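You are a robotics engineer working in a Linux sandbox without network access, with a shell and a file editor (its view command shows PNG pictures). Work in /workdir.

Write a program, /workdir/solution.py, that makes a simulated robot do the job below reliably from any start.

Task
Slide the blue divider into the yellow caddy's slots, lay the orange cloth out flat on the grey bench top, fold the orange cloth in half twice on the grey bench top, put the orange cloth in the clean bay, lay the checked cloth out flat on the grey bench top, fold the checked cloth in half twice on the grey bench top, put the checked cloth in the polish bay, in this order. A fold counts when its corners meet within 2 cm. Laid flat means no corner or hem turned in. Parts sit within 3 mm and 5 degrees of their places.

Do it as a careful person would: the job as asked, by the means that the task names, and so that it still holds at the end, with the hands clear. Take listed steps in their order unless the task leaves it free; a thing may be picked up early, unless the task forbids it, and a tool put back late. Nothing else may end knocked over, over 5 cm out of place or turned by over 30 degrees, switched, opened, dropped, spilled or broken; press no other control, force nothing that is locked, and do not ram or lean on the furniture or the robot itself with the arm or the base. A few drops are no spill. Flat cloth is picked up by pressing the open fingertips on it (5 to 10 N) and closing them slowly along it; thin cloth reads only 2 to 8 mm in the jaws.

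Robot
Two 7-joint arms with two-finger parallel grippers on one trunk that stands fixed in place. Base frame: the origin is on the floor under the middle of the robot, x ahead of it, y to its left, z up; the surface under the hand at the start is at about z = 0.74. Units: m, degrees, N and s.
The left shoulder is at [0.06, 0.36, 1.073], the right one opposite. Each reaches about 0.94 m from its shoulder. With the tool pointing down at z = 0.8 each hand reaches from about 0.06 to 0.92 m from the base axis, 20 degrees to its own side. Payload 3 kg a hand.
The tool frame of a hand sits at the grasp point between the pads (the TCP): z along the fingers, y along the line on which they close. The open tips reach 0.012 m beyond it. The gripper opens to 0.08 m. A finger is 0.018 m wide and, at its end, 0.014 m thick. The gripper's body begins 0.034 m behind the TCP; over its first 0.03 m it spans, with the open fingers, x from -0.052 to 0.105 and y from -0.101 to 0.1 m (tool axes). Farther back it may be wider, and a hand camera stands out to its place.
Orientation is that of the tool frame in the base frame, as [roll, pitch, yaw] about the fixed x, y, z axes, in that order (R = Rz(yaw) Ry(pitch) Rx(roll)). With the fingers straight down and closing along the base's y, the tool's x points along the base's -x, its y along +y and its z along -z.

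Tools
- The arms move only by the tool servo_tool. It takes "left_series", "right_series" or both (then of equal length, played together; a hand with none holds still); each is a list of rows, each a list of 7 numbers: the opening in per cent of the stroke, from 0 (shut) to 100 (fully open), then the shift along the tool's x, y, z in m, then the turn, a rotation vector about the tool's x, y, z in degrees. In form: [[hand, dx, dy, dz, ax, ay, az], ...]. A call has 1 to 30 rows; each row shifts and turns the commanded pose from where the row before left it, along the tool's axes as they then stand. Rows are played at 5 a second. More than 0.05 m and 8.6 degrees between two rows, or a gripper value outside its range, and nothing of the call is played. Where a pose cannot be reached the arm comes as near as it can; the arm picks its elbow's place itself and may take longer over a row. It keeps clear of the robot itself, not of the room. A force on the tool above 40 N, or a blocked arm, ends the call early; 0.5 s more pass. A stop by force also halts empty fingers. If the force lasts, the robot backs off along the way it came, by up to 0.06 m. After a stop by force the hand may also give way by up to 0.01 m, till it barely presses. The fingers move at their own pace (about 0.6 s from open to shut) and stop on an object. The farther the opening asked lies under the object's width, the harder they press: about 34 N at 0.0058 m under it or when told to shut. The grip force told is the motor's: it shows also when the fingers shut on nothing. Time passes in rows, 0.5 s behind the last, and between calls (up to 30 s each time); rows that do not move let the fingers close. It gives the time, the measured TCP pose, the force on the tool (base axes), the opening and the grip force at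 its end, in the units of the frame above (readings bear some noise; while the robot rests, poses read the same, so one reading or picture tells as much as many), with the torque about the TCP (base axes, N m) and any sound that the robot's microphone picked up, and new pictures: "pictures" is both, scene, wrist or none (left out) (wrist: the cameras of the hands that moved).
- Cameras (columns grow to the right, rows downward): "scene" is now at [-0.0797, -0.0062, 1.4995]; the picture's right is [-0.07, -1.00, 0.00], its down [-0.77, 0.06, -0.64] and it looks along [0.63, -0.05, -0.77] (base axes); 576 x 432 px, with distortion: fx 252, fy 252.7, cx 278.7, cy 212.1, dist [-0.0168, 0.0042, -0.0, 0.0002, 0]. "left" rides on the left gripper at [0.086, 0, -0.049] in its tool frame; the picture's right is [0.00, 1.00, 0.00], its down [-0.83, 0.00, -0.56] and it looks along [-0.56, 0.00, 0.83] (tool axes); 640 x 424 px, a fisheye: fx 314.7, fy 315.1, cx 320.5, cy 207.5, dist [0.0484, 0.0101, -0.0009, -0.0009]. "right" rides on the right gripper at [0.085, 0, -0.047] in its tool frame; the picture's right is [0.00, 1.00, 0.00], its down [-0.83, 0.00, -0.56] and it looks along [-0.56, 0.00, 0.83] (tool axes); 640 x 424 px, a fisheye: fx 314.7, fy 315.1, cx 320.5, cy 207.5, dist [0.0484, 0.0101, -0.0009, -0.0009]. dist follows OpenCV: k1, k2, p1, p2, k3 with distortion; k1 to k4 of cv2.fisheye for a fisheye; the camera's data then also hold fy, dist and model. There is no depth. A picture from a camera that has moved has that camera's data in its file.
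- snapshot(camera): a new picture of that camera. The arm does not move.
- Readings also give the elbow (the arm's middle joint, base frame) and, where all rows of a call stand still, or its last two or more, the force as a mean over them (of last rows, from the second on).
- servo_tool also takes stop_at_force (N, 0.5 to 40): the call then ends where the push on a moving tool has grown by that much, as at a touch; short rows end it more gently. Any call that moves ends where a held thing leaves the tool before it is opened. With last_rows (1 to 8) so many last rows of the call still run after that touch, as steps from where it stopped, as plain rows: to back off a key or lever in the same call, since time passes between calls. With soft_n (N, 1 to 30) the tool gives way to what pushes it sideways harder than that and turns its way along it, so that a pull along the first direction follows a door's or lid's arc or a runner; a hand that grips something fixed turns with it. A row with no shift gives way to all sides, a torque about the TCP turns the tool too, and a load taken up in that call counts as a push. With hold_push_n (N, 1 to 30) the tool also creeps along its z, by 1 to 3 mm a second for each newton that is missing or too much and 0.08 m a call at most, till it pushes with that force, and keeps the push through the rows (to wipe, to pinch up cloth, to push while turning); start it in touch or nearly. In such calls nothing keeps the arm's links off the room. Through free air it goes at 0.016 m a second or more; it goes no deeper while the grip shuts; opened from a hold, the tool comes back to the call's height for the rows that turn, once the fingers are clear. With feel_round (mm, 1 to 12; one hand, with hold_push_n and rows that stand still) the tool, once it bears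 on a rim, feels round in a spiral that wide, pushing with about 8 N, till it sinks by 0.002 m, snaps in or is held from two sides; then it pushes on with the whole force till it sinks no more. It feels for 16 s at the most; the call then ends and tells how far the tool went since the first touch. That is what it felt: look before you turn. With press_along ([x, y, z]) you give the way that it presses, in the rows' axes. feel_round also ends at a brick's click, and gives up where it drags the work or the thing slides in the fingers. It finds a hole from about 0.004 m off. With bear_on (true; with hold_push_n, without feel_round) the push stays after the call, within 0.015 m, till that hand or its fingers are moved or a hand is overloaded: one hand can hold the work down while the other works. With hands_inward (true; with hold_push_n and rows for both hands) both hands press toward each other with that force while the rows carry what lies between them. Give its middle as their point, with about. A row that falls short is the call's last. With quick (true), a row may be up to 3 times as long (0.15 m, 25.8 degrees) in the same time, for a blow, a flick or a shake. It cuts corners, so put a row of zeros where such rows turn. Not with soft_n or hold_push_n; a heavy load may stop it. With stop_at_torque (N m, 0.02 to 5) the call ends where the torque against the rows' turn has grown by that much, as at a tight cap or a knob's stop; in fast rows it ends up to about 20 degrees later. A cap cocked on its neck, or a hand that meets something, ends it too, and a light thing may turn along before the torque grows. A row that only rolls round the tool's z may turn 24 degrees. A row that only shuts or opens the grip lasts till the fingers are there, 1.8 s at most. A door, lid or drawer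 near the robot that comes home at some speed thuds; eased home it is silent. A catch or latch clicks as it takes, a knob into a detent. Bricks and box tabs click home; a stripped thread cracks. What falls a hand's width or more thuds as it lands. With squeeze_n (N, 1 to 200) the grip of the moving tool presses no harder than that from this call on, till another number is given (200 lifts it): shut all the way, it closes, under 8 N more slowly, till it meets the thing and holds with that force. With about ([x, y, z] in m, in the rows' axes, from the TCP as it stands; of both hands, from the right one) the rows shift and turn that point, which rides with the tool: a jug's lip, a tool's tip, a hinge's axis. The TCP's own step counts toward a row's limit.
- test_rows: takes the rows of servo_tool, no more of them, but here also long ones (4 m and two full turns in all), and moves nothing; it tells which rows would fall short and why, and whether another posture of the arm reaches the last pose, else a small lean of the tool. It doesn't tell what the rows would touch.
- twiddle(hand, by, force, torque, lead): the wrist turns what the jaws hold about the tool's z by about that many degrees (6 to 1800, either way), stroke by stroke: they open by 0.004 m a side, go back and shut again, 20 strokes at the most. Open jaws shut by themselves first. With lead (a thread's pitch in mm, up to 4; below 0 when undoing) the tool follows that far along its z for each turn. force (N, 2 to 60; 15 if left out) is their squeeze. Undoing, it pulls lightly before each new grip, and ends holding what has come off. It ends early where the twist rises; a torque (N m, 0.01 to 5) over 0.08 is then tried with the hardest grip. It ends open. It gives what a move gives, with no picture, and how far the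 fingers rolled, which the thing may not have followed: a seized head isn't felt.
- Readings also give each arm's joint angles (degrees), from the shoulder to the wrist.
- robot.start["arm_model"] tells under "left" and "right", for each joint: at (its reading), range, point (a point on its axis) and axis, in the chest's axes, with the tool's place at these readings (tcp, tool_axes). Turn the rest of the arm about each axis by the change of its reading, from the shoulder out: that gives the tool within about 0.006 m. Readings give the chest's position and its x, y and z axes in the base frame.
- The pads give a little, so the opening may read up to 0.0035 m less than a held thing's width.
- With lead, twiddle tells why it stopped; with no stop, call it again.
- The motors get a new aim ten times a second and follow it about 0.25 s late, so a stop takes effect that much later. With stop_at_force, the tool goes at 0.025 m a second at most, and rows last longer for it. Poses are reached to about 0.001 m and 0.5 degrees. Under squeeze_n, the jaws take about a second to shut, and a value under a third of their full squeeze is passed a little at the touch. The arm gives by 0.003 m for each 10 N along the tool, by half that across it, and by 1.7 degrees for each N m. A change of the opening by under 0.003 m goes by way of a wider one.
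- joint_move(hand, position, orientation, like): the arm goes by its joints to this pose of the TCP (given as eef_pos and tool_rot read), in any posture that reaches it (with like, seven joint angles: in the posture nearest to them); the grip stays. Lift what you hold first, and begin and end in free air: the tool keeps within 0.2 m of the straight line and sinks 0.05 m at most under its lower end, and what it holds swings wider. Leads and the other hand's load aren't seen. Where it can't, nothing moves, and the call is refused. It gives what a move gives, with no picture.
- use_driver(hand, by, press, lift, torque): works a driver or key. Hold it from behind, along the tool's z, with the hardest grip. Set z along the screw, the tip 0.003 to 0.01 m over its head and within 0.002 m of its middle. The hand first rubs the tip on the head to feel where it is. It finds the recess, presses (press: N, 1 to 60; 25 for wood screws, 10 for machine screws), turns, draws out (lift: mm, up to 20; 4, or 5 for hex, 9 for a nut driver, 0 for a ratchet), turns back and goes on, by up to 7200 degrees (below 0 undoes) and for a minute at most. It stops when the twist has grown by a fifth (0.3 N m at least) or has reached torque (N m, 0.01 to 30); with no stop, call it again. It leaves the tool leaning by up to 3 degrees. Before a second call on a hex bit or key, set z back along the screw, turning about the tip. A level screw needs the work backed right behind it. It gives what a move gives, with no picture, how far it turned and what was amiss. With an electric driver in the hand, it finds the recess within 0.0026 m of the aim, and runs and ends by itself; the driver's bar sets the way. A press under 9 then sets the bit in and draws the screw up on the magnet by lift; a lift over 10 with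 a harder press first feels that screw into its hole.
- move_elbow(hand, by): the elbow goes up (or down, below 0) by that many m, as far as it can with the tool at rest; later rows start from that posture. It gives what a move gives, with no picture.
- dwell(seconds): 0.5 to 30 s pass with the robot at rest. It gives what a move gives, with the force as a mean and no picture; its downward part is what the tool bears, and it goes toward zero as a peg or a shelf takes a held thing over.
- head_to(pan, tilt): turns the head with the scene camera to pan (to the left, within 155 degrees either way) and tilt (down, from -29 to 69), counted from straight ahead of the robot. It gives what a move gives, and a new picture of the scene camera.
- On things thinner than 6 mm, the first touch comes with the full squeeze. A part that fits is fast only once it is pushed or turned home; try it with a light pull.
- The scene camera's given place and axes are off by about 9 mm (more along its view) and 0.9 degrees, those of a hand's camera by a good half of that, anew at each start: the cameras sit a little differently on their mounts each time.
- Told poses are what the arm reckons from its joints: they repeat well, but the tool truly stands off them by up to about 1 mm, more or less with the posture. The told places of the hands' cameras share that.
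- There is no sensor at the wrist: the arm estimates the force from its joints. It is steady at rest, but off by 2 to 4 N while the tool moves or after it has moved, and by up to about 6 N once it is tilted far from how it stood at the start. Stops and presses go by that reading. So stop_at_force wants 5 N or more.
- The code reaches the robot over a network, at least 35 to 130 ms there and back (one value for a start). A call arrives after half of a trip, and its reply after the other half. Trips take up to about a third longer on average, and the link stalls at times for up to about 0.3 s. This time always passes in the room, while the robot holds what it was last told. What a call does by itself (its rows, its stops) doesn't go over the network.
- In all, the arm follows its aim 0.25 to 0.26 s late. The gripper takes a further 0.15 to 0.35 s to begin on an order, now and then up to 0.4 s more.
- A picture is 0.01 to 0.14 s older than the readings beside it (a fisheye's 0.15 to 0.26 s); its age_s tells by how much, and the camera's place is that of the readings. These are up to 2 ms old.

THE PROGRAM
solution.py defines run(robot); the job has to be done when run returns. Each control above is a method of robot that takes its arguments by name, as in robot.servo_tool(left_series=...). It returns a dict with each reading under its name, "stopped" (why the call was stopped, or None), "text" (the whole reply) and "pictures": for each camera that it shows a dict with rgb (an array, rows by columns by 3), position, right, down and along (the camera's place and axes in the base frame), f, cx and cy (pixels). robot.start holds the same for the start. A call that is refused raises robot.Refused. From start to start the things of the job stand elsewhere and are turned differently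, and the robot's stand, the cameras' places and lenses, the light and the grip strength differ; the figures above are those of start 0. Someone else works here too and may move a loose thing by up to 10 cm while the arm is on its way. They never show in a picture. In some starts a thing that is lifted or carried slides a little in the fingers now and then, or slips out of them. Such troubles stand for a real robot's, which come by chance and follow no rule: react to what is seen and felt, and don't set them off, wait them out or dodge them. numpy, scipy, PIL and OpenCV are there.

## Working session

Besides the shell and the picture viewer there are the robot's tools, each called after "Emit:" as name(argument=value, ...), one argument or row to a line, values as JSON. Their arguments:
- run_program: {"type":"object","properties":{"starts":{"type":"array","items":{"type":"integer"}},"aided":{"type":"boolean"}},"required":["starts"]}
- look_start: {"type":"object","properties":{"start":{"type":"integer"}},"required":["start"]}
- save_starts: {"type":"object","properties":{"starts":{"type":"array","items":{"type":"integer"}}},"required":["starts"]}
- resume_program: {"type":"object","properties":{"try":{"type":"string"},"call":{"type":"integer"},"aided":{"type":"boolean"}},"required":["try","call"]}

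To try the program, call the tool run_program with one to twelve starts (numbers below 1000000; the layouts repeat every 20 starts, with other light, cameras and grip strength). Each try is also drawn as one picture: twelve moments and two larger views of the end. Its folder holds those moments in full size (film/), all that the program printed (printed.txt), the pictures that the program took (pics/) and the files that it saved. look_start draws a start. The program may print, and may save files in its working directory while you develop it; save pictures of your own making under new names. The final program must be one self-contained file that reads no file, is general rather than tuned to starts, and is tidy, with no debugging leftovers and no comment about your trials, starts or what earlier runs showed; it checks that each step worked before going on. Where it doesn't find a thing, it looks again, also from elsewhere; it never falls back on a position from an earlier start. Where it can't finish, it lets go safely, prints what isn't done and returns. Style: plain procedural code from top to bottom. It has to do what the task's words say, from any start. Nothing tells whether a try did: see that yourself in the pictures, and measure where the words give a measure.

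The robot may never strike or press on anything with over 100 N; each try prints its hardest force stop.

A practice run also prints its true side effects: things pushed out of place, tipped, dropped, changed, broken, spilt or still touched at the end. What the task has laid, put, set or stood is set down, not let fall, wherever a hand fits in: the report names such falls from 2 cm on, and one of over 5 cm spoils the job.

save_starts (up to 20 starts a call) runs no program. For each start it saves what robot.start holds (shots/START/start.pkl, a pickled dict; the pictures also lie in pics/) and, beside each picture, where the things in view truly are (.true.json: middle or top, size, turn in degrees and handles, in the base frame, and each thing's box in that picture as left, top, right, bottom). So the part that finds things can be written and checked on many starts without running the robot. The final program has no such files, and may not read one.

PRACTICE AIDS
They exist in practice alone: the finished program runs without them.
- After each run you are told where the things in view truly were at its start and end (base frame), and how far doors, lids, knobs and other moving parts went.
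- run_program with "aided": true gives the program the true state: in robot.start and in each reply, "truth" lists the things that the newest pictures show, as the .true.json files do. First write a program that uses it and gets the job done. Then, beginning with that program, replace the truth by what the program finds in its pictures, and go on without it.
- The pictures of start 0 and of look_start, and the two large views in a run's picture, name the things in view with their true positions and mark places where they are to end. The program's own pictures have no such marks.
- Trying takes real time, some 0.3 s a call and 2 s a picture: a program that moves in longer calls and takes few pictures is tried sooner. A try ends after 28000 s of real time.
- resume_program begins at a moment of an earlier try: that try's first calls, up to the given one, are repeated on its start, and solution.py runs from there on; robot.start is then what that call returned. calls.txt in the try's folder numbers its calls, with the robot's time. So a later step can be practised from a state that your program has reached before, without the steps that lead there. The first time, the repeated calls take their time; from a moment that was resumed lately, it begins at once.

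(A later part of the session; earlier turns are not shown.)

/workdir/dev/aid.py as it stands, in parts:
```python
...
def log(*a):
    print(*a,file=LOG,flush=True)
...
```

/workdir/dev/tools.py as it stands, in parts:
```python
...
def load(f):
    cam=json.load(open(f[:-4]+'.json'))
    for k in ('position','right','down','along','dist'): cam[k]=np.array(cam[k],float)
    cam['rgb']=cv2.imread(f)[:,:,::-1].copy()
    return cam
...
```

```bash
cd /workdir && grep -n "def pair_holds" -A14 dev/old2_40_cloth.py; grep -n "def lean_for" -A6 dev/old2_40_cloth.py; grep -n "def look_at" -A24 dev/old2_40_cloth.py;  grep -n "def best_holds" -A24 dev/old2_40_cloth.py; for s in 1 4 9; do grep -E "^(state|pair|draw|touch|   SHORT)" runs/009_start$s/log.txt | head -8 | cut -c1-230; done
```

```text
146:def pair_holds(left, right):
147-    """Holds for both hands at these places, the fingers closing across the line between them; None if out of reach."""
148-    heading, gap = bearing(right - left), np.linalg.norm(right - left)
149-    holds = {"left": (left, heading, lean_for(gap)), "right": (right, heading + 180, 0.0)}
150-    fine = gap > 0.125 and -150 < heading < -30 and left[1] - right[1] > 0.10
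151-    return holds if fine and all(free_at(hand, *holds[hand]) for hand in HANDS) else None
152-
153-
154-def tip_holds(outline, a, b):
155-    left, right = (a, b) if a[1] > b[1] else (b, a)
156-    return pair_holds(*(spot_near(outline, tip, bearing(right - left), V["opening"]) for tip in (left, right)))
157-
158-
159-def held(hands):
160-    return all(0.0012 < width(hand) < 0.02 for hand in hands)
133:def lean_for(gap):
134-    """How far the left hand leans to keep its wrist off the right one's, with the fingers this far apart."""
135-    return np.degrees(np.arcsin(np.clip((0.21 - gap) / 0.2, 0, 1)))
136-
137-
138-def spot_near(outline, tip, heading, opening):
139-    """The place nearest to a tip of the cloth at which both open fingertips stand on it."""
43:def look_at(name):
44-    """The cloth's outline, seen from above by the right hand; None if it is nowhere to be seen."""
45-    W["opening"].update(left=STROKE, right=STROKE)
46-    middle = np.array([W["front"] + 0.22, W["caddy"][1] - 0.37])
47-    places = [middle + d for d in ([0, 0], [0.15, -0.12], [0.15, 0.15], [-0.05, 0.28])]
48-    spot, outline = W["seen"].get(name, middle), None
49-    for _ in range(6):
50-        spot = np.clip(spot, [0.46, W["wall"] + 0.24], [0.70, W["caddy"][1] - 0.20])
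51-        travel({"left": resting("left"), "right": lens_at(*spot, 1.2, 0)}, rest=2)
52-        W["picture"] = photo("right")
53-        outline, whole = cloth_in(W["picture"], name)
54-        if outline is None:
55-            if not places:
56-                return None
57-            spot = places.pop(0)
58-            continue
59-        W["seen"][name] = spot = (outline.min(0) + outline.max(0)) / 2
60-        if whole:
61-            break
62-    snapshot_log(name, outline)  #DEV
63-    return outline
64-
65-
66-def rectangle_around(outline, size):
67-    """The corners of the rectangle of this size whose sides run along most of the outline.
300:def best_holds(outline, side, trail, doubt):
301-    """Holds at the two tips that are most likely the ends of one hem; with doubt, chance has a part in the choice."""
302-    tips, pairs = tips_of(outline, trail), []
303-    for i, (a, likely_a) in enumerate(tips):
304-        for b, likely_b in tips[:i]:
305-            apart, beside = np.linalg.norm(a - b), (outline - a) @ toward(bearing(b - a) + 90)
306-            score = likely_a + likely_b + 5 * min(apart, side) - 15 * max(0, apart - side - 0.015) - 12 * min(beside.max(), -beside.min())
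307-            pairs.append((score + doubt * W["chance"].normal(), a, b))
308-    for score, a, b in sorted(pairs, key=lambda pair: -pair[0])[:6]:
309-        holds = tip_holds(outline, a, b) if score > 0.9 else None
310-        if holds:
311-            log("pair score %.2f" % score, np.round(a, 3), np.round(b, 3), "off true", off_true([a, b]))  #DEV
312-            return holds
313-    return None
314-
315-
316-def hem_holds(outline, corners, lacking):
317-    """Holds at the hem of a nearly flat cloth whose corners lie best."""
318-    tips = own_corners(outline, corners)
319-    for i in sorted(range(4), key=lambda i: lacking[i] + lacking[i - 1]):
320-        holds = tip_holds(outline, tips[i], tips[i - 1])
321-        if holds:
322-            log("hem", (i - 1) % 4, i)  #DEV
323-            return holds
324-    return None
   SHORT [[0.001, 0.001, 0.0, 0.1, 0.0, 0.3], [0.054, 0.047, 0.001, 0.0, 0.2, 0.2]] head pan, tilt: [-2.6, 47.4]
touch #20 t=29(55) | R [0.7329, -0.2474, 0.7577] F[0.2, 0.8, 7.3] w59.9 elb 0.24 [11, 49, -1, 93, 0, 38, 10]
   SHORT [[0.0, 0.0, 0.0, 0.1, 0.3, 0.3], [0.002, 0.025, 0.047, 14.1, 4.6, 0.0]] head pan, tilt: [-2.6, 47.4]
state orange 0 share 0.30 corners [112. 181. 130.  25.] sides 164 true [154. 181. 163.  30.] open 0.3
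draw [ 0.58  -0.324] 39
touch #37 t=62(155) | R [0.5803, -0.324, 0.7542] F[0.1, 1.7, 5.4] w55.1 elb 0.19 [2, 31, 2, 130, -2, 19, -34]
state orange 1 share 0.65 corners [ 69. 116.  15.  62.] sides 97 true [112. 176.  33.  93.] open 0.66
pair score 2.07 [ 0.415 -0.078] [ 0.54  -0.254] off true [30. 18.]
   SHORT [[0.0, 0.0, 0.0, 0.0, 0.1, 0.3], [0.027, 0.017, 0.001, 0.2, 0.0, 0.2]] head pan, tilt: [-10.7, 50.3]
touch #22 t=31(60) | R [0.6839, -0.2938, 0.7572] F[-4.8, 0.4, 6.9] w60.2 elb 0.27 [8, 42, -2, 107, 2, 30, 5]
   SHORT [[0.001, 0.0, 0.0, 0.0, 0.2, 0.1], [0.001, 0.026, 0.047, 14.0, 4.7, 0.5]] head pan, tilt: [-10.7, 50.3]
state orange 0 share 0.30 corners [112. 180. 128.  26.] sides 163 true [154. 181. 162.  29.] open 0.3
draw [ 0.499 -0.27 ] -22
touch #37 t=59(150) | R [0.4995, -0.2697, 0.7538] F[-4.7, 0.2, 8.8] w44.8 elb 0.27 [12, 25, 0, 144, 2, 10, 32]
state orange 1 share 0.38 corners [ 10.  48.  71. 207.] sides 189 true [ 14.  87.  75. 224.] open 0.4
pair score 1.60 [ 0.619 -0.14 ] [ 0.479 -0.308] off true [62.  5.]
touch #22 t=30(56) | R [0.6836, -0.2922, 0.7571] F[-1.0, -0.6, 5.8] w59.9 elb 0.26 [5, 42, 1, 108, -2, 30, 8]
   SHORT [[0.001, 0.001, 0.0, 0.2, 0.1, 0.2], [0.002, 0.025, 0.048, 14.4, 4.6, 0.3]] head pan, tilt: [-7.8, 48.4]
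state orange 0 share 0.29 corners [113. 181. 130.  26.] sides 165 true [156. 181. 159.  27.] open 0.3
draw [ 0.508 -0.246] -22
touch #37 t=57(132) | R [0.508, -0.2463, 0.7531] F[-0.6, 0.3, 3.9] w55.1 elb 0.29 [16, 27, -2, 142, 1, 12, 36]
state orange 1 share 0.38 corners [ 35.  30. 168. 134.] sides 164 true [138.  94. 193. 136.] open 0.41
pair score 2.22 [ 0.505 -0.003] [ 0.539 -0.313] off true [ 7. 11.]
touch #48 t=85(212) | L [0.5229, -0.0214, 0.753] F[-0.2, -0.2, 6.9] w49.9 | R [0.5542, -0.292, 0.7529] F[-1.5, 1.1, 7.7] w49.7 elb 0.24 [1, 30, 6, 135, -9, 15, -82]
```

```bash
cd /workdir && cat runs/012_start9/printed.txt | head; ls runs/012_start9/film runs/012_start9/pics | head -70; ls runs
```

```text
runs/012_start9/film:
00_0s.png
01_19s.png
02_43s.png
03_63s.png
04_80s.png
05_102s.png
06_127s.png
07_152s.png
08_181s.png
09_215s.png
10_256s.png
11_292s.png

runs/012_start9/pics:
000_left.json
000_left.png
000_right.json
000_right.png
000_scene.json
000_scene.png
002_left.json
002_left.png
003_right.json
003_right.png
006_left.json
006_left.png
007_right.json
007_right.png
009_left.json
009_left.png
010_right.json
010_right.png
013_left.json
013_left.png
016_right.json
016_right.png
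029_right.json
029_right.png
031_right.json
031_right.png
036_right.json
036_right.png
040_right.json
040_right.png
044_right.json
044_right.png
046_right.json
046_right.png
048_right.json
048_right.png
050_right.json
050_right.png
053_right.json
053_right.png
055_right.json
055_right.png
059_right.json
059_right.png
063_right.json
063_right.png
065_right.json
065_right.png
067_right.json
067_right.png
069_right.json
069_right.png
071_right.json
071_right.png
073_right.json
002_start0
003_start0
004_start0
004_start10
004_start15
004_start17
005_start0
005_start1
005_start10
005_start11
005_start2
005_start3
005_start4
005_start5
005_start6
005_start7
005_start8
005_start9
006_start0
006_start1
006_start10
006_start11
006_start2
006_start3
006_start4
006_start5
006_start6
006_start7
006_start8
006_start9
007_start0
007_start1
007_start10
007_start11
007_start2
007_start3
007_start4
007_start5
007_start6
007_start7
007_start8
007_start9
008_start10
009_start0
009_start1
009_start10
009_start11
009_start2
009_start3
009_start4
009_start5
009_start6
009_start7
009_start8
009_start9
010_start0
011_start8
012_start0
012_start1
012_start10
012_start11
012_start2
012_start3
012_start4
012_start5
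012_start6
012_start7
012_start8
012_start9
```

View /workdir/runs/012_start9/film/03_63s.png

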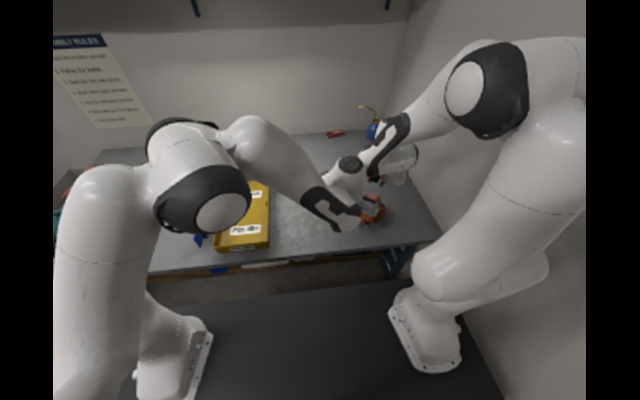

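```bash
cd /workdir && cat > dev/t_short.py <<'E'
import sys,re,glob
# pair picks: did the approach arrive?
import numpy as np
rows=[]
for f in sorted(glob.glob('runs/%s_start*/log.txt'%sys.argv[1])):
    L=open(f).read().split('\n')
    for i,l in enumerate(L):
        if l.startswith('pair score'):
            v=[float(x) for x in re.findall(r'-?\d+\.\d*',l.split('off true')[0])][1:5]
            a,b=np.array(v[:2]),np.array(v[2:])
            if a[1]<b[1]: a,b=b,a
            j=i+1
            while L[j].startswith('   straighten'): j+=1
            ok=L[j].startswith('touch')
            rows.append((ok,np.degrees(np.arctan2(*(b-a)[::-1])),np.linalg.norm(b-a),a,b,f.split('/')[1],L[j][:70] if not ok else ''))
for r in sorted(rows,key=lambda r:r[1]): print('ok ' if r[0] else 'BAD','%.0f %.3f'%r[1:3],r[3],r[4],r[5][9:],r[6])
E
python3 dev/t_short.py 012 | awk '{k=$1 int($2/4) int($3*60); if(!(k in s)){s[k]=1; print}}' | cut -c1-150
```

```text
BAD -130 0.175 [ 0.515 -0.238] [ 0.402 -0.372] 8    SHORT [[0.086, 0.024, 0.065, 85.949, 0.448, 0.1], [0.097, 0.011, 0.
ok  -128 0.284 [0.615 0.014] [ 0.44 -0.21] 11 
ok  -128 0.215 [0.665 0.019] [ 0.533 -0.151] 3 
ok  -128 0.265 [0.671 0.015] [ 0.509 -0.195] 6 
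ok  -125 0.266 [ 0.635 -0.104] [ 0.481 -0.321] 5 
ok  -125 0.197 [ 0.584 -0.015] [ 0.471 -0.176] 9 
ok  -124 0.270 [ 0.594 -0.089] [ 0.443 -0.313] 10 
ok  -123 0.293 [0.597 0.026] [ 0.438 -0.22 ] 11 
ok  -113 0.197 [0.559 0.005] [ 0.483 -0.177] 6 
ok  -105 0.248 [ 0.537 -0.058] [ 0.472 -0.297] 8 
ok  -105 0.286 [0.633 0.004] [ 0.561 -0.273] 6 
ok  -104 0.266 [0.59  0.038] [ 0.526 -0.22 ] 5 
ok  -100 0.255 [0.539 0.008] [ 0.493 -0.243] 3 
ok  -100 0.160 [ 0.499 -0.047] [ 0.471 -0.205] 9 
ok  -97 0.208 [ 0.726 -0.054] [ 0.701 -0.26 ] 4 
ok  -95 0.198 [ 0.464 -0.009] [ 0.447 -0.206] 9 
ok  -95 0.150 [ 0.662 -0.193] [ 0.65  -0.343] 6 
ok  -94 0.288 [0.588 0.016] [ 0.569 -0.271] 2 
ok  -93 0.316 [ 0.594 -0.042] [ 0.576 -0.357] 7 
ok  -91 0.184 [ 0.449 -0.048] [ 0.445 -0.232] 9 
ok  -90 0.283 [ 0.698 -0.019] [ 0.697 -0.302] 5 
ok  -90 0.292 [0.706 0.006] [ 0.707 -0.286] 5 
ok  -89 0.156 [ 0.711 -0.035] [ 0.714 -0.191] 9 
ok  -89 0.200 [ 0.468 -0.011] [ 0.472 -0.211] 9 
ok  -87 0.186 [0.617 0.02 ] [ 0.626 -0.166] 5 
ok  -85 0.266 [ 0.652 -0.028] [ 0.675 -0.293] 8 
ok  -82 0.244 [0.657 0.034] [ 0.692 -0.207] 6 
ok  -80 0.180 [0.58  0.012] [ 0.61  -0.165] 1 
ok  -76 0.262 [ 0.515 -0.048] [ 0.577 -0.303] 11 
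ok  -68 0.175 [ 0.522 -0.183] [ 0.587 -0.345] 3 
ok  -67 0.190 [ 0.516 -0.172] [ 0.589 -0.347] 1 
BAD -66 0.192 [ 0.459 -0.224] [ 0.537 -0.399] 4    SHORT [[0.001, 0.001, 0.036, 0.047, 0.206, 0.2], [0.0, 0.0, 0.023, 
ok  -63 0.264 [ 0.488 -0.147] [ 0.607 -0.383] 8 
BAD -47 0.188 [ 0.404 -0.258] [ 0.532 -0.396] 7    SHORT [[0.01, 0.037, 0.055, 3.955, 1.242, 0.5], [0.0, 0.001, 0.044,
ok  -45 0.251 [ 0.529 -0.128] [ 0.707 -0.305] 2 
BAD -44 0.210 [ 0.352 -0.31 ] [ 0.502 -0.457] 10    SHORT [[0.021, 0.065, 0.059, 7.924, 2.252, 0.3], [0.003, 0.009, 0.0
BAD -43 0.236 [ 0.533 -0.151] [ 0.704 -0.313] 3    SHORT [[0.003, 0.036, 0.053, 4.141, 0.245, 0.0], [0.001, 0.0, 0.045
ok  -43 0.212 [ 0.489 -0.185] [ 0.644 -0.33 ] 4 
BAD -43 0.224 [ 0.471 -0.177] [ 0.635 -0.329] 9    SHORT [[0.002, 0.029, 0.053, 4.138, 0.125, 0.2], [0.001, 0.001, 0.0
ok  -42 0.253 [ 0.523 -0.224] [ 0.71  -0.395] 7 
BAD -36 0.206 [ 0.509 -0.195] [ 0.676 -0.316] 6    SHORT [[0.001, 0.071, 0.06, 9.894, 1.04, 0.4], [0.01, 0.021, 0.076,
BAD -34 0.181 [ 0.337 -0.246] [ 0.487 -0.348] 0    SHORT [[0.019, 0.059, 0.057, 7.941, 2.197, 0.1], [0.002, 0.011, 0.0
BAD -33 0.199 [ 0.338 -0.347] [ 0.504 -0.456] 10    SHORT [[0.033, 0.091, 0.063, 12.164, 2.794, 0.2], [0.005, 0.02, 0.1
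BAD -33 0.222 [ 0.35  -0.277] [ 0.536 -0.398] 8    SHORT [[0.057, 0.049, 0.065, 9.764, 10.898, 0.3], [0.002, 0.015, 0.
BAD -31 0.213 [ 0.354 -0.29 ] [ 0.537 -0.399] 4    SHORT [[0.047, 0.051, 0.058, 9.431, 8.44, 0.1], [0.002, 0.018, 0.06
```

```bash
cd /workdir && for s in 11 3; do awk '/^VARIANT \{.bias2/{p=1} p' runs/012_start$s/log.txt | cut -c1-215; done; ls runs/012_start11/pics | tail -24 | grep png
```

```text
VARIANT {'bias2': 0.006, 'hems': 0, 'op2': 0.07, 'tilt': 35, 'pz': 0.002, 'deep': 0.025, 'aside': 0.0, 'across': 0.04, 'low': 0.016}
touch #138 t=317(853) | L [0.5301, -0.0067, 0.7546] F[2.6, -0.6, 5.9] w49.6 | R [0.5258, -0.2451, 0.7534] F[1.8, -0.5, 1.3] w49.6 elb 0.26 [21, 28, -6, 138, 11, 14, -84]
pinch #139 t=320(861) | L [0.5308, -0.0073, 0.7546] F[3.4, -0.9, 8.8] w10.8 | R [0.526, -0.2446, 0.7534] F[1.6, -0.5, 7.3] w10.0 elb 0.26 [22, 28, -6, 138, 11, 14, -83]
    gathered ora [[650, -266, 741], [417, -259, 741], [417, 16, 744], [652, 10, 741]] open 0.87 top 0.76 sides [233, 275, 235, 276]
out #142 t=325(875) | L [0.3082, -0.0053, 0.7957] F[-0.1, -5.9, 3.4] w10.4 | R [0.3088, -0.2432, 0.7975] F[-0.6, 0.1, 1.5] w3.2 elb 0.25 [28, 17, -9, 148, 18, 61, -87]
    hang ora [[316, -263, 667], [304, -260, 695], [292, 12, 677], [312, 8, 660]] open 0.12 top 0.801 sides [31, 273, 27, 271]
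laid #144 t=327(887) | L [0.5133, -0.0047, 0.7623] F[2.4, -3.0, 0.4] w10.8 | R [0.5134, -0.2421, 0.7638] F[-1.5, -0.8, 1.1] w4.0 elb 0.27 [27, 26, -10, 141, 17, 14, -88]
look17 #148 t=333(899) elb 0.24 [47, 0, -4, 109, -17, 88, -44]
    seen ora [[397, -264, 745], [416, -261, 744], [404, 12, 751], [391, 11, 748]] open 0.51 top 0.764 sides [19, 273, 13, 275]
FOLDED [0.14 0.27] corners [1. 6. 4. 5.] sides 3 rect [0.139 0.276] PAIRS [ 13.  19. 273. 273. 275. 276.]
touch #150 t=339(907) | L [0.4594, -0.1306, 0.7553] F[0.0, 1.1, 5.7] w69.6 elb 0.21 [26, 9, -21, 127, 4, 45, -77]
pinch #151 t=345(927) | L [0.4596, -0.1301, 0.7552] F[4.2, 3.1, 8.5] w5.6 elb 0.21 [26, 9, -21, 127, 4, 45, -77]
    gathered ora [[398, -247, 744], [416, -233, 745], [402, -20, 752], [392, -11, 747]] open 0.43 top 0.769 sides [23, 214, 14, 236]
out #154 t=351(952) | L [0.3081, -0.0191, 0.7969] F[2.8, 1.1, 0.7] w3.2 elb 0.21 [26, 9, -21, 127, 4, 45, -77]
    hang ora [[319, 40, 656], [306, 27, 674], [339, 34, 677], [323, 34, 656]] open 0.09 top 0.81 sides [26, 34, 26, 7]
laid #156 t=353(964) | L [0.4643, -0.0212, 0.7636] F[0.3, -1.8, 2.8] w3.2 elb 0.21 [26, 9, -21, 127, 4, 45, -77]
   straighten right [26.0, 8.6, -21.0, 127.3, 4.1, 44.7, -77.4]
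look18 #162 t=361(980) elb 0.29 [34, 14, 18, 91, -18, 95, -35]
    seen ora [[343, 48, 746], [358, 35, 748], [365, 42, 741], [344, 42, 741]] open 0.27 top 0.775 sides [20, 12, 21, 8]
FOLDED [0.14 0.14] corners [6. 6. 8. 3.] sides 8 rect [0.155 0.138] PAIRS [ 8. 12. 17. 20. 21. 23.]
end at -0.006
   straighten right [34.3, 13.5, 18.5, 91.3, -18.5, 95.3, -35.3]
over #165 t=368(986) | L [0.3229, -0.0181, 0.7478] F[2.2, 2.5, 0.2] w80.0 elb 0.21 [29, 9, -24, 127, 5, 45, -78]
drawn #166 t=370(994) | L [0.3034, -0.0179, 0.7301] F[2.8, 1.9, 2.6] w80.0 elb 0.21 [29, 9, -24, 127, 5, 45, -78]
    drawn ora [[322, 46, 734], [334, 35, 745], [349, 43, 741], [328, 39, 728]] open 0.27 top 0.768 sides [20, 17, 25, 11]
clasped #168 t=375(1011) | L [0.3342, -0.0181, 0.7577] F[4.4, 3.5, 4.7] w2.0 elb 0.21 [29, 9, -24, 127, 5, 45, -78]
    clasped ora [[322, 45, 736], [333, 33, 742], [350, 43, 741], [327, 38, 730]] open 0.27 top 0.769 sides [17, 20, 26, 10]
over bay #171 t=381(1029) | L [0.6701, 0.1604, 0.9336] F[1.7, 0.5, 1.6] w1.6 elb 0.21 [29, 9, -24, 127, 5, 45, -78]
    hang ora [[561, 149, 741], [664, 186, 926], [529, 103, 741], [511, 83, 741]] open 0.28 top 0.926 sides [215, 244, 27, 83]
in bay #173 t=385(1042) | L [0.6709, 0.2907, 0.7684] F[1.6, -0.5, 1.3] w1.6 elb 0.21 [29, 9, -24, 127, 5, 45, -78]
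    down ora [[560, 136, 773], [671, 304, 746], [581, 101, 741], [578, 68, 741]] open 0.37 top 0.814 sides [203, 222, 33, 77]
    stowed ora [[561, 139, 772], [671, 299, 758], [580, 101, 741], [578, 68, 741]] open 0.36 top 0.814 sides [195, 219, 33, 79]
STOWED [ 33.  53.  79. 195. 219. 250.]
end #178 t=393(1055) | L [0.6711, 0.1908, 1.0007] F[3.2, 0.3, 0.8] w80.0 | R [0.6004, -0.3093, 0.9509] F[-0.1, -0.5, -1.4] w79.6 elb 0.21 [29, 9, -24, 127, 5, 45, -78]
VARIANT {'bias2': 0.006, 'hems': 0, 'op2': 0.07, 'tilt': 35, 'pz': 0.002, 'deep': 0.025, 'aside': 0.025, 'across': 0.04, 'low': 0.03}
touch #139 t=308(855) | L [0.5334, -0.0035, 0.755] F[-1.2, 0.7, 4.6] w49.9 | R [0.5295, -0.2407, 0.7532] F[0.8, 0.3, 2.7] w49.9 elb 0.26 [23, 29, -6, 137, 12, 15, -83]
pinch #140 t=314(870) | L [0.5343, -0.0034, 0.7548] F[-0.8, 0.9, 7.2] w8.5 | R [0.5303, -0.2401, 0.7532] F[2.5, 0.8, 6.9] w2.7 elb 0.26 [22, 29, -6, 137, 12, 14, -84]
    gathered ora [[651, -249, 741], [413, -234, 741], [423, 6, 741], [645, 23, 743]] open 0.8 top 0.764 sides [238, 240, 223, 272]
out #143 t=319(890) | L [0.3095, -0.0045, 0.7972] F[-0.4, -0.3, -0.5] w2.7 | R [0.3105, -0.2422, 0.7964] F[2.1, 0.9, -1.0] w2.7 elb 0.25 [28, 17, -10, 148, 18, 61, -87]
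    hang ora [[317, -242, 664], [299, -230, 673], [297, 20, 688], [315, 24, 673]] open 0.14 top 0.798 sides [23, 250, 24, 266]
laid #145 t=321(904) | L [0.5141, -0.0046, 0.7625] F[-2.5, 0.7, 2.8] w2.9 | R [0.515, -0.2418, 0.7631] F[1.0, 0.4, 1.0] w2.6 elb 0.27 [27, 26, -10, 140, 17, 15, -88]
look16 #149 t=327(916) elb 0.23 [48, -1, -4, 110, -17, 88, -44]
    seen ora [[393, -241, 741], [394, -231, 743], [407, 13, 744], [411, 30, 752]] open 0.48 top 0.759 sides [10, 244, 19, 272]
FOLDED [0.14 0.27] corners [15.  3.  5. 13.] sides 15 rect [0.268 0.137] PAIRS [ 10.  19. 244. 254. 262. 272.]
touch #151 t=332(923) | L [0.4627, -0.1095, 0.7546] F[-1.4, 2.6, 5.7] w69.8 elb 0.21 [31, 9, -26, 127, 5, 45, -78]
pinch #152 t=339(949) | L [0.4629, -0.1115, 0.7555] F[-2.6, -1.8, 9.8] w7.0 elb 0.21 [31, 9, -26, 127, 5, 45, -78]
    gathered ora [[400, -223, 741], [403, -208, 743], [408, -10, 743], [415, 10, 751]] open 0.39 top 0.77 sides [15, 198, 23, 234]
out #155 t=344(974) | L [0.3104, -0.0193, 0.7973] F[-1.0, 1.3, -0.2] w3.7 elb 0.21 [31, 9, -26, 127, 5, 45, -78]
    hang ora [[312, 40, 670], [307, 40, 690], [319, 35, 673], [317, 7, 646]] open 0.08 top 0.811 sides [21, 21, 39, 41]
laid #157 t=347(986) | L [0.465, -0.0208, 0.7622] F[-1.7, 1.7, 3.1] w4.3 elb 0.21 [31, 9, -26, 127, 5, 45, -78]
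   straighten right [30.8, 8.8, -25.7, 127.4, 5.0, 44.8, -78.1]
look17 #163 t=355(999) elb 0.29 [32, 14, 22, 91, -19, 96, -35]
    seen ora [[357, 48, 749], [373, 46, 745], [350, 33, 750], [335, 17, 747]] open 0.26 top 0.771 sides [17, 27, 22, 38]
FOLDED [0.14 0.14] corners [ 2.  7. 12.  9.] sides 9 rect [0.156 0.146] PAIRS [17. 17. 22. 27. 38. 48.]
end at -0.009
   straighten right [31.6, 14.0, 21.7, 91.0, -19.3, 95.8, -35.0]
over #166 t=361(1004) | L [0.3208, -0.0015, 0.7474] F[-0.5, 2.5, -0.4] w79.8 elb 0.21 [29, 9, -24, 127, 5, 44, -78]
drawn #167 t=363(1011) | L [0.3041, 0.0005, 0.7302] F[0.8, 1.6, 1.9] w80.0 elb 0.21 [29, 9, -24, 127, 5, 44, -78]
    drawn ora [[342, 50, 745], [359, 49, 743], [340, 26, 742], [325, 9, 742]] open 0.26 top 0.767 sides [17, 30, 23, 44]
clasped #169 t=368(1027) | L [0.3354, -0.0006, 0.7567] F[-0.8, 2.2, -0.9] w1.4 elb 0.21 [29, 9, -24, 127, 5, 44, -78]
    clasped ora [[341, 49, 744], [360, 49, 743], [339, 27, 741], [337, 6, 755]] open 0.26 top 0.767 sides [19, 30, 25, 45]
over bay #172 t=374(1047) | L [0.6957, 0.161, 0.9359] F[-0.8, 1.3, 0.2] w1.4 elb 0.21 [29, 9, -24, 127, 5, 44, -78]
    hang ora [[566, 146, 741], [526, 85, 756], [548, 116, 741], [702, 161, 933]] open 0.28 top 0.933 sides [74, 41, 250, 236]
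in bay #174 t=378(1058) | L [0.6953, 0.2908, 0.7817] F[-0.3, -0.6, 1.1] w1.4 elb 0.21 [29, 9, -24, 127, 5, 44, -78]
    down ora [[632, 146, 741], [547, 108, 741], [612, 108, 745], [702, 291, 779]] open 0.33 top 0.814 sides [93, 65, 207, 165]
    stowed ora [[632, 146, 741], [547, 108, 741], [612, 108, 746], [705, 281, 762]] open 0.31 top 0.813 sides [93, 65, 197, 155]
STOWED [ 43.  65.  93. 155. 197. 235.]
end #179 t=385(1070) | L [0.6948, 0.1917, 0.9997] F[-0.2, 2.5, 0.2] w80.0 | R [0.6, -0.3099, 0.9521] F[1.8, 0.1, -0.1] w80.0 elb 0.21 [29, 9, -24, 128, 5, 44, -78]
170_right.png
174_left.png
177_scene.png
182_right.png
187_left.png
190_scene.png
197_right.png
203_left.png
205_left.png
208_scene.png
210_left.png
214_left.png
```

```bash
cd /workdir && python3 - <<'E'
from PIL import Image
fs=['187_left','190_scene','197_right','203_left','205_left','210_left']
ims=[Image.open('runs/012_start11/pics/%s.png'%f).convert('RGB').resize((640,424)) for f in fs]
m=Image.new('RGB',(1920,848))
for i,im in enumerate(ims): m.paste(im,(640*(i%3),424*(i//3)))
m.save('view/m.png')
E
```

```text
(no output)
```

View /workdir/view/m.png

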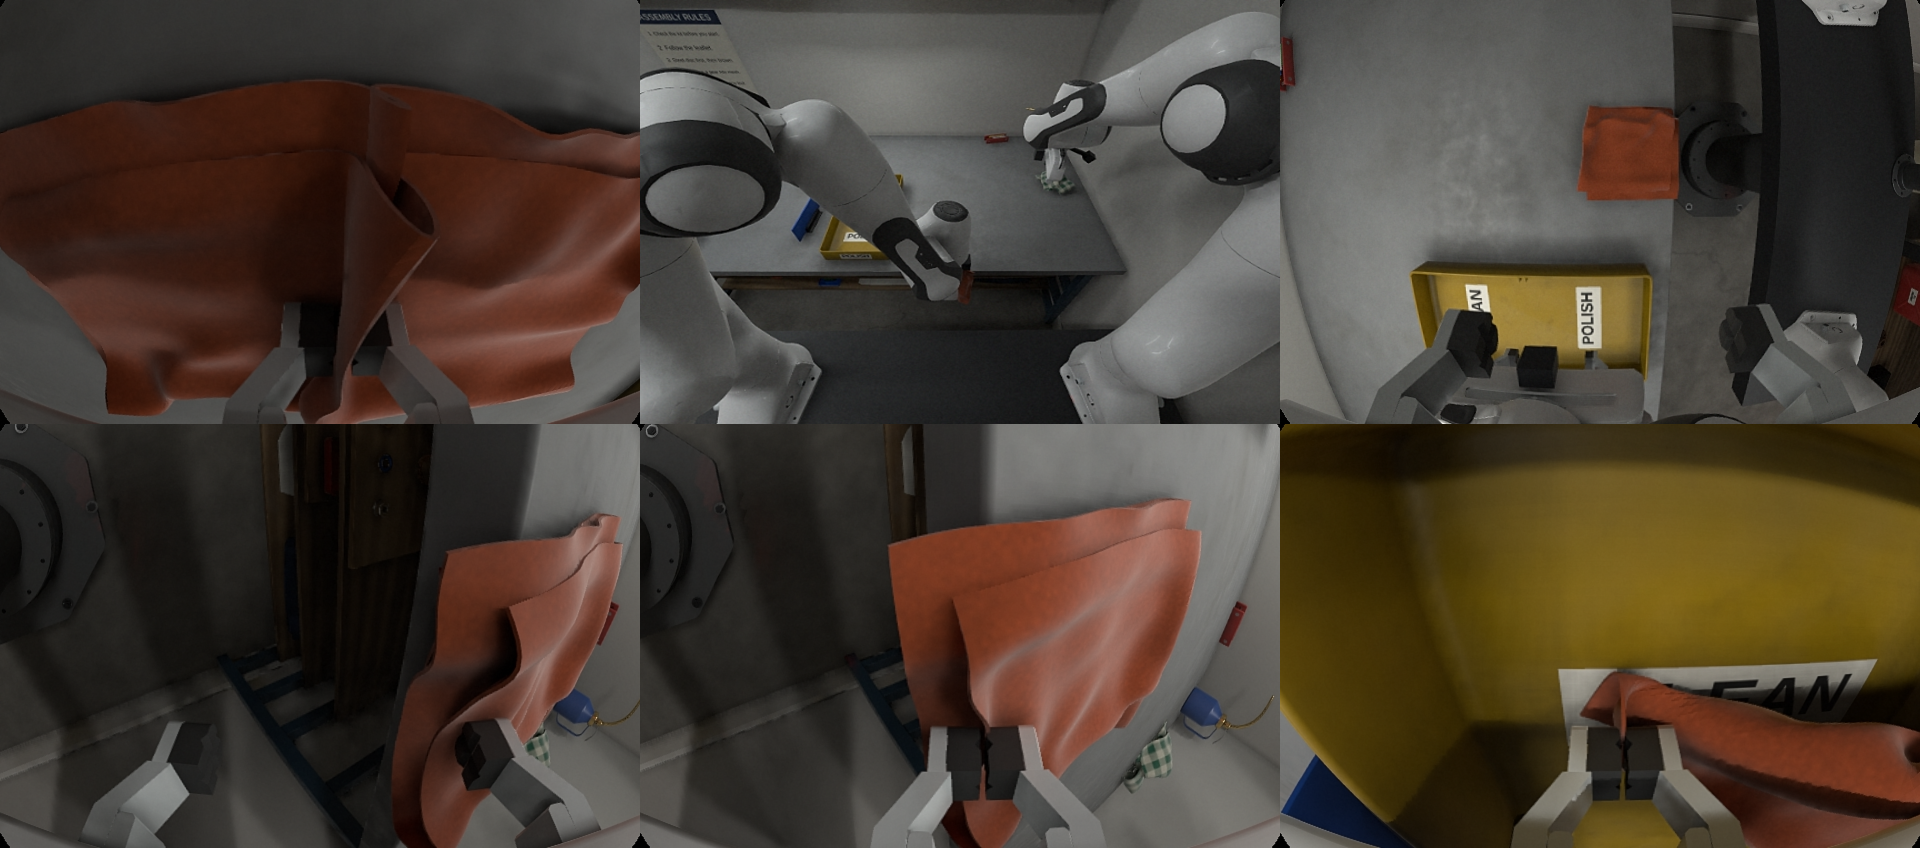

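```bash
cd /workdir && cat > dev/t_fold.py <<'E'
import sys,re,glob,ast
import numpy as np
def cs(l): return np.array(ast.literal_eval(re.search(r'\[\[.*?\]\]',l).group(0)),float)
for f in sorted(glob.glob('runs/%s_start*/log.txt'%sys.argv[1])):
    L=open(f).read().split('\n')
    k=[i for i,l in enumerate(L) if l.startswith("VARIANT {'bias")]
    if not k or not any(l.startswith('FOLDED') for l in L): continue
    k=k[0]
    b=cs([l for l in L[:k] if l.startswith('    seen')][-1])
    m=b.mean(0); order=[np.argmax((b-m)@d) for d in ([1,1,0],[-1,1,0],[1,-1,0],[-1,-1,0])]
    print('==',f[5:-8],L[k][8:70]); print('  flat    ',b[order].astype(int).tolist(),'(FL NL FR NR)')
    for l in L[k:]:
        if l.startswith('end at'): break
        if re.match(r'    (gathered|hang|seen)',l): print('  %-8s'%l.split()[0],cs(l)[order].astype(int).tolist())
        elif re.match('(pinch|laid)',l): print('  ',l.split()[0],re.findall(r'[LR] \[.*?\]',l),re.findall(r' w([\d.]+)',l))
E
python3 dev/t_fold.py 012; grep -h "^survey" runs/012_start*/log.txt | cut -c1-90
```

```text
== 012_start0 {'bias2': 0.006, 'hems': 0, 'op2': 0.06, 'tilt': 35, 'pz': 0.0
  flat     [[662, 1, 747], [388, 0, 741], [670, -268, 742], [395, -273, 741]] (FL NL FR NR)
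   pinch ['L [0.5254, -0.0153, 0.7539]', 'R [0.5299, -0.252, 0.7537]'] ['2.4', '2.4']
  gathered [[643, 4, 747], [406, 1, 741], [651, -271, 741], [414, -273, 741]]
  hang     [[220, 10, 668], [206, 14, 673], [216, -261, 663], [207, -259, 673]]
   laid ['L [0.449, -0.0057, 0.762]', 'R [0.4507, -0.2422, 0.7611]'] ['2.4', '2.2']
  seen     [[330, 14, 741], [327, 13, 745], [329, -263, 741], [329, -260, 743]]
   pinch ['L [0.3973, -0.1303, 0.7573]'] ['3.8']
  gathered [[334, 6, 741], [329, -3, 746], [334, -259, 742], [335, -242, 743]]
  hang     [[344, -18, 741], [244, -8, 728], [238, -168, 717], [194, 44, 673]]
   laid ['L [0.3703, -0.0211, 0.7629]'] ['2.2']
  seen     [[384, -29, 741], [244, 45, 741], [201, -62, 682], [274, 64, 741]]
== 012_start1 {'bias2': 0.006, 'hems': 0.018, 'op2': 0.06, 'tilt': 45, 'pz':
  flat     [[668, 5, 741], [398, -7, 755], [669, -269, 741], [395, -275, 741]] (FL NL FR NR)
   pinch ['L [0.525, -0.0171, 0.7549]', 'R [0.5289, -0.2541, 0.7538]'] ['6.7', '3.2']
  gathered [[649, 7, 741], [420, -6, 755], [650, -272, 741], [415, -276, 741]]
  hang     [[307, 12, 658], [280, 11, 688], [307, -263, 664], [304, -257, 677]]
   laid ['L [0.5114, -0.0066, 0.7633]', 'R [0.512, -0.2436, 0.7625]'] ['2.4', '2.4']
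  seen     [[390, 15, 741], [415, 12, 754], [391, -264, 741], [393, -255, 743]]
   pinch ['L [0.4392, -0.13, 0.755]'] ['7.3']
  gathered [[388, -9, 741], [412, -13, 756], [387, -245, 742], [386, -225, 742]]
  hang     [[303, 31, 658], [331, 19, 669], [296, 30, 657], [292, 58, 705]]
   laid ['L [0.4664, -0.0217, 0.7633]'] ['3.2']
  seen     [[359, 47, 741], [360, 29, 741], [357, 42, 746], [385, 55, 741]]
== 012_start10 {'bias2': 0.006, 'hems': 0.018, 'op2': 0.07, 'tilt': 45, 'pz':
  flat     [[656, -113, 741], [411, -76, 749], [674, -360, 741], [402, -352, 741]] (FL NL FR NR)
   pinch ['L [0.5419, -0.1011, 0.7538]', 'R [0.5335, -0.3378, 0.7542]'] ['10.7', '2.9']
  gathered [[638, -115, 741], [430, -79, 748], [637, -367, 741], [425, -356, 741]]
  hang     [[201, -118, 684], [195, -88, 679], [218, -370, 679], [200, -365, 689]]
   laid ['L [0.4502, -0.105, 0.7632]', 'R [0.4501, -0.3441, 0.7617]'] ['10.4', '2.9']
  seen     [[354, -119, 749], [345, -89, 758], [342, -371, 741], [344, -363, 743]]
   pinch ['L [0.381, -0.2354, 0.7543]'] ['3.0']
  gathered [[352, -141, 751], [336, -121, 759], [337, -347, 741], [341, -332, 744]]
  hang     [[224, -85, 663], [227, -71, 671], [196, -70, 673], [185, -78, 690]]
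   laid ['L [0.3645, -0.1207, 0.763]'] ['3.1']
  seen     [[240, -75, 739], [255, -62, 741], [262, -63, 753], [274, -68, 751]]
== 012_start11 {'bias2': 0.006, 'hems': 0, 'op2': 0.07, 'tilt': 35, 'pz': 0.0
  flat     [[671, 7, 742], [396, 15, 744], [669, -264, 741], [397, -259, 741]] (FL NL FR NR)
   pinch ['L [0.5308, -0.0073, 0.7546]', 'R [0.526, -0.2446, 0.7534]'] ['10.8', '10.0']
  gathered [[652, 10, 741], [417, 16, 744], [650, -266, 741], [417, -259, 741]]
  hang     [[312, 8, 660], [292, 12, 677], [316, -263, 667], [304, -260, 695]]
   laid ['L [0.5133, -0.0047, 0.7623]', 'R [0.5134, -0.2421, 0.7638]'] ['10.8', '4.0']
  seen     [[391, 11, 748], [404, 12, 751], [397, -264, 745], [416, -261, 744]]
   pinch ['L [0.4596, -0.1301, 0.7552]'] ['5.6']
  gathered [[392, -11, 747], [402, -20, 752], [398, -247, 744], [416, -233, 745]]
  hang     [[323, 34, 656], [339, 34, 677], [319, 40, 656], [306, 27, 674]]
   laid ['L [0.4643, -0.0212, 0.7636]'] ['3.2']
  seen     [[344, 42, 741], [365, 42, 741], [343, 48, 746], [358, 35, 748]]
== 012_start2 {'bias2': 0.006, 'hems': 0, 'op2': 0.07, 'tilt': 45, 'pz': 0.0
  flat     [[661, -3, 750], [399, 11, 742], [673, -267, 742], [398, -260, 741]] (FL NL FR NR)
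   pinch ['L [0.5309, -0.0086, 0.754]', 'R [0.5274, -0.2454, 0.7546]'] ['10.6', '10.6']
  gathered [[642, -1, 750], [418, 13, 742], [654, -267, 742], [418, -262, 741]]
  hang     [[315, 2, 673], [306, 14, 682], [310, -261, 661], [299, -256, 678]]
   laid ['L [0.5124, -0.0041, 0.7612]', 'R [0.513, -0.2421, 0.7623]'] ['10.5', '10.5']
  seen     [[391, 13, 741], [406, 18, 745], [390, -261, 741], [402, -254, 743]]
   pinch ['L [0.4572, -0.13, 0.7576]'] ['5.4']
  gathered [[392, -10, 741], [398, -17, 748], [390, -242, 741], [406, -226, 743]]
  hang     [[300, 38, 656], [339, 39, 679], [305, 50, 673], [297, 38, 692]]
   laid ['L [0.4639, -0.019, 0.7629]'] ['3.2']
  seen     [[352, 50, 749], [393, 59, 743], [362, 58, 747], [380, 48, 752]]
== 012_start3 {'bias2': 0.006, 'hems': 0, 'op2': 0.07, 'tilt': 35, 'pz': 0.0
  flat     [[665, 19, 743], [400, 7, 741], [669, -247, 742], [394, -233, 741]] (FL NL FR NR)
   pinch ['L [0.5343, -0.0034, 0.7548]', 'R [0.5303, -0.2401, 0.7532]'] ['8.5', '2.7']
  gathered [[645, 23, 743], [423, 6, 741], [651, -249, 741], [413, -234, 741]]
  hang     [[315, 24, 673], [297, 20, 688], [317, -242, 664], [299, -230, 673]]
   laid ['L [0.5141, -0.0046, 0.7625]', 'R [0.515, -0.2418, 0.7631]'] ['2.9', '2.6']
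  seen     [[411, 30, 752], [407, 13, 744], [393, -241, 741], [394, -231, 743]]
   pinch ['L [0.4629, -0.1115, 0.7555]'] ['7.0']
  gathered [[415, 10, 751], [408, -10, 743], [400, -223, 741], [403, -208, 743]]
  hang     [[317, 7, 646], [319, 35, 673], [312, 40, 670], [307, 40, 690]]
   laid ['L [0.465, -0.0208, 0.7622]'] ['4.3']
  seen     [[335, 17, 747], [350, 33, 750], [357, 48, 749], [373, 46, 745]]
== 012_start4 {'bias2': 0.006, 'hems': 0, 'op2': 0.06, 'tilt': 45, 'pz': 0.0
  flat     [[684, -60, 745], [409, -31, 741], [652, -329, 747], [382, -303, 741]] (FL NL FR NR)
   pinch ['L [0.5417, -0.0631, 0.7545]', 'R [0.5175, -0.2993, 0.7535]'] ['2.9', '2.6']
  gathered [[649, -46, 745], [434, -33, 741], [635, -323, 747], [400, -304, 741]]
  hang     [[282, -30, 680], [251, -32, 686], [273, -303, 667], [259, -305, 677]]
   laid ['L [0.4654, -0.0544, 0.762]', 'R [0.4657, -0.2933, 0.7618]'] ['2.9', '2.2']
  seen     [[358, -27, 743], [355, -34, 744], [345, -303, 741], [347, -306, 743]]
   pinch ['L [0.4179, -0.1782, 0.7548]'] ['9.0']
  gathered [[358, -46, 744], [356, -60, 744], [350, -285, 742], [352, -286, 744]]
  hang     [[360, -58, 741], [280, -73, 660], [282, -188, 713], [278, -16, 672]]
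   laid ['L [0.421, -0.07, 0.7629]'] ['6.1']
  seen     [[420, -64, 741], [290, -27, 746], [282, -148, 742], [315, 8, 741]]
== 012_start7 {'bias2': 0.006, 'hems': 0, 'op2': 0.07, 'tilt': 35, 'pz': 0.0
  flat     [[666, -54, 745], [395, -43, 741], [667, -324, 745], [395, -316, 741]] (FL NL FR NR)
   pinch ['L [0.5294, -0.0649, 0.7543]', 'R [0.5251, -0.3025, 0.7539]'] ['2.5', '2.5']
  gathered [[647, -51, 745], [414, -44, 741], [654, -325, 745], [420, -320, 741]]
  hang     [[268, -37, 672], [259, -41, 681], [272, -306, 651], [252, -314, 695]]
   laid ['L [0.4639, -0.0544, 0.7606]', 'R [0.4646, -0.2918, 0.7611]'] ['2.2', '2.2']
  seen     [[345, -32, 741], [345, -38, 743], [329, -307, 746], [362, -311, 742]]
   pinch ['L [0.4007, -0.1793, 0.7545]'] ['3.4']
  gathered [[350, -62, 741], [351, -69, 743], [331, -283, 746], [364, -285, 743]]
  hang     [[260, -57, 653], [266, -26, 670], [241, -17, 667], [255, -48, 670]]
   laid ['L [0.4144, -0.0723, 0.7635]'] ['3.4']
  seen     [[290, -43, 745], [311, -16, 743], [305, -7, 744], [304, -39, 746]]
survey 0.15 [0.4754 0.2498 0.0474] true [0.475, 0.25, 0.767] front 0.245 wall -0.544 {'cle
survey 0.19 [ 0.5755  0.2497 -0.0386] true [0.575, 0.25, 0.767] front 0.341 wall -0.542 {'
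survey 0.19 [ 0.4743  0.1492 -0.0423] true [0.475, 0.15, 0.767] front 0.244 wall -0.641 {'
survey 0.18 [ 0.5753  0.2504 -0.2066] true [0.575, 0.25, 0.767] front 0.343 wall -0.544 {'
survey 0.17 [ 0.575   0.251  -0.0086] true [0.575, 0.25, 0.767] front 0.343 wall -0.539 {'
survey 0.14 [0.5748 0.2506 0.0389] true [0.575, 0.25, 0.767] front 0.345 wall -0.541 {'cle
survey 0.17 [ 0.5258  0.2001 -0.0318] true [0.525, 0.2, 0.767] front 0.296 wall -0.592 {'c
survey 0.15 [ 0.5252  0.2499 -0.0774] true [0.525, 0.25, 0.767] front 0.295 wall -0.544 {'
survey 0.19 [0.5243 0.2513 0.1292] true [0.525, 0.25, 0.767] front 0.296 wall -0.543 {'cle
survey 0.15 [0.5245 0.2    0.0515] true [0.525, 0.2, 0.767] front 0.295 wall -0.590 {'clea
survey 0.21 [0.5256 0.2001 0.0008] true [0.525, 0.2, 0.767] front 0.296 wall -0.592 {'clea
survey 0.17 [0.5247 0.2012 0.1025] true [0.525, 0.2, 0.767] front 0.297 wall -0.589 {'clea
```

```bash
cd /workdir && cat > dev/t_stop.py <<'E'
import sys,re,glob,ast
import numpy as np
out=[]
for f in sorted(glob.glob('runs/%s_start*/log.txt'%sys.argv[1])):
    L=open(f).read().split('\n')
    for i,l in enumerate(L):
        if l.startswith('touch') and '| R' in l:
            p=ast.literal_eval(re.search(r'R (\[.*?\])',l).group(1)); q=ast.literal_eval(re.search(r'elb \S+ (\[.*?\])',l).group(1))
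            st='limit at 40' in L[i+1] or 'limit at 40' in L[i-1]
            out.append((q[5],np.hypot(p[0]-.06,p[1]+.36),st,q,L[i+1][:42] if st else ''))
out.sort(key=lambda r:r[0])
for r in out:
    if r[2] or r[0]<6: print(r[0],'%.2f'%r[1],*r[2:])
print(len(out))
E
python3 dev/t_stop.py 012; grep -h "STOP" runs/012_start*/log.txt | cut -c17-110 | sed 's/.*stopped in row [0-9]*//' | sort | uniq -c
```

```text
-1 0.34 False [11, 19, 1, 162, 17, -1, -96] 
2 0.37 True [15, 20, -1, 157, 7, 2, -80]    STOP call 135 stopped in row 3 (right h
3 0.37 True [21, 20, 0, 157, 6, 3, -73]    STOP call 85 stopped in row 3 (right ha
4 0.39 False [18, 21, 0, 154, 3, 4, -73] 
4 0.38 False [27, 21, -2, 156, 16, 4, -81] 
5 0.40 False [12, 22, -3, 152, 9, 5, -58] 
5 0.39 True [8, 22, -2, 154, 10, 5, -100]    STOP call 128 stopped in row 5 (right h
6 0.41 True [13, 23, -2, 151, 9, 6, -87]    STOP call 110 stopped in row 4 (right h
7 0.42 True [14, 23, 1, 150, 1, 7, -78]    STOP call 98 stopped in row 4 (right ha
8 0.42 True [-10, 23, 1, 150, 0, 8, -44]    STOP call 58 stopped in row 3 (right ha
8 0.42 True [16, 23, -1, 149, 6, 8, -84]    STOP call 133 stopped in row 3 (right h
10 0.44 True [-7, 25, -3, 146, 6, 10, -54]    STOP call 81 stopped in row 4 (right ha
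10 0.44 True [12, 25, -2, 146, 4, 10, -86]    STOP call 123 stopped in row 5 (right h
14 0.46 True [4, 27, 7, 141, -12, 14, -43]    STOP call 54 stopped in row 4 (right ha
33 0.65 True [9, 45, 2, 102, -2, 33, -83]    STOP call 92 stopped in row 3 (right ha
111
      1  (left hand): the held thing left the tool; the commanded pose is now the me
      3  (left hand): the held thing left the tool; the commanded pose is now the mea
      1  (right hand): the arm was blocked (forearm on something outside); the command
      6  (right hand): the force on the tool passed its limit at 40 N (the readings a
      6  (right hand): the force on the tool passed its limit at 40 N (the readings ar
      1  (right hand): the held thing left the tool; the commanded pose is now the me
```

```bash
cd /workdir && cat > dev/t_sing.py <<'E'
import pickle,numpy as np
from scipy.spatial.transform import Rotation as R
from scipy.optimize import least_squares
st=pickle.load(open('shots/0/start.pkl','rb'))
def model(hand):
    m=st['arm_model'][hand]
    return m
m=model('right')
J=m['joints'] if 'joints' in m else None
def fk(q,m=m):
    T=np.eye(4); pts=[];axs=[]
    for j,a in zip(m['joints'],q):
        p=np.array(j['point']);ax=np.array(j['axis'])
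        pts.append((T@np.append(p,1))[:3]+[0,0,1.0731]);axs.append(T[:3,:3]@ax)
        M=np.eye(4);M[:3,:3]=R.from_rotvec(ax*np.radians(a-j['at'])).as_matrix();M[:3,3]=p-M[:3,:3]@p
        T=T@M
    return (T@np.append(m['tcp'],1))[:3]+[0,0,1.0731],T[:3,:3]@np.array(m['tool_axes']).T,np.array(pts),np.array(axs)
def axes(h,lean=0,roll=0): return R.from_euler("ZYX",[h,-lean,roll],degrees=True).as_matrix()*[-1,1,-1]
def ik(p,A,q3,q0,m=m):
    def f(x):
        q=np.insert(x,2,q3);t,B,_,_=fk(q,m);return np.r_[t-p,0.3*R.from_matrix(A.T@B).as_rotvec()]
    s=least_squares(f,np.delete(q0,2));return np.insert(s.x,2,q3),s.cost
if __name__=='__main__':
  print([j['range'] for j in m['joints']])
  for xy in [(0.39,-0.26),(0.45,-0.26),(0.52,-0.26),(0.65,-0.26),(0.39,-0.36)]:
    q=np.array([15,22,0,150,0,8,-75.])
    for q3 in (0,-15,-30,-45,-60):
        q,c=ik(np.array([*xy,0.754]),axes(90),q3,q)
        t,B,P,A=fk(q);Jm=np.vstack([np.cross(A,t-P).T,0.2*A.T])
        Jp=np.linalg.pinv(Jm.T)
        print(xy,q3,np.round(q).astype(int),'%.0e'%c,'smin %.3f'%np.linalg.svd(Jm)[1][-1],'Fgain %.1f'%np.linalg.norm(Jp[:3],2),'elbow',np.round(P[3],2))
E
python3 dev/t_sing.py
```

```text
Traceback (most recent call last):
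  File "/workdir/dev/t_sing.py", line 24, in <module>
    print([j['range'] for j in m['joints']])
                               ~^^^^^^^^^^
KeyError: 'joints'
```

```bash
cd /workdir && python3 -c "
import pickle
st=pickle.load(open('shots/0/start.pkl','rb'));print(st['arm_model']['right'])" | cut -c1-900
```

```text
{'at': [6.56, 5.68, 4.7, 122.2, -0.61, 52.18, 11.58], 'range': [[-164.0, 164.0], [-99.0, 99.0], [-164.0, 164.0], [6.0, 174.0], [-164.0, 164.0], [-33.0, 179.0], [-209.0, 119.0]], 'point': [[0.06, -0.36, 0.0], [0.06, -0.36, 0.0], [0.091, -0.3564, 0.3145], [0.1716, -0.3404, 0.3063], [0.5183, -0.2701, 0.1358], [0.5183, -0.2701, 0.1358], [0.6044, -0.2524, 0.0287]], 'axis': [[0.0, 0.0, 1.0], [-0.1142, 0.9935, 0.0], [0.0983, 0.0113, 0.9951], [-0.1949, 0.9808, 0.0081], [0.7734, 0.1587, -0.6137], [-0.2013, 0.9795, -0.0003], [-0.0006, -0.0004, -1.0]], 'slides': [False, False, False, False, False, False, False], 'tcp': [0.6044, -0.2524, -0.0713], 'tool_axes': [[-1.0, -0.0005, 0.0006], [-0.0005, 1.0, -0.0004], [-0.0006, -0.0004, -1.0]]}
```

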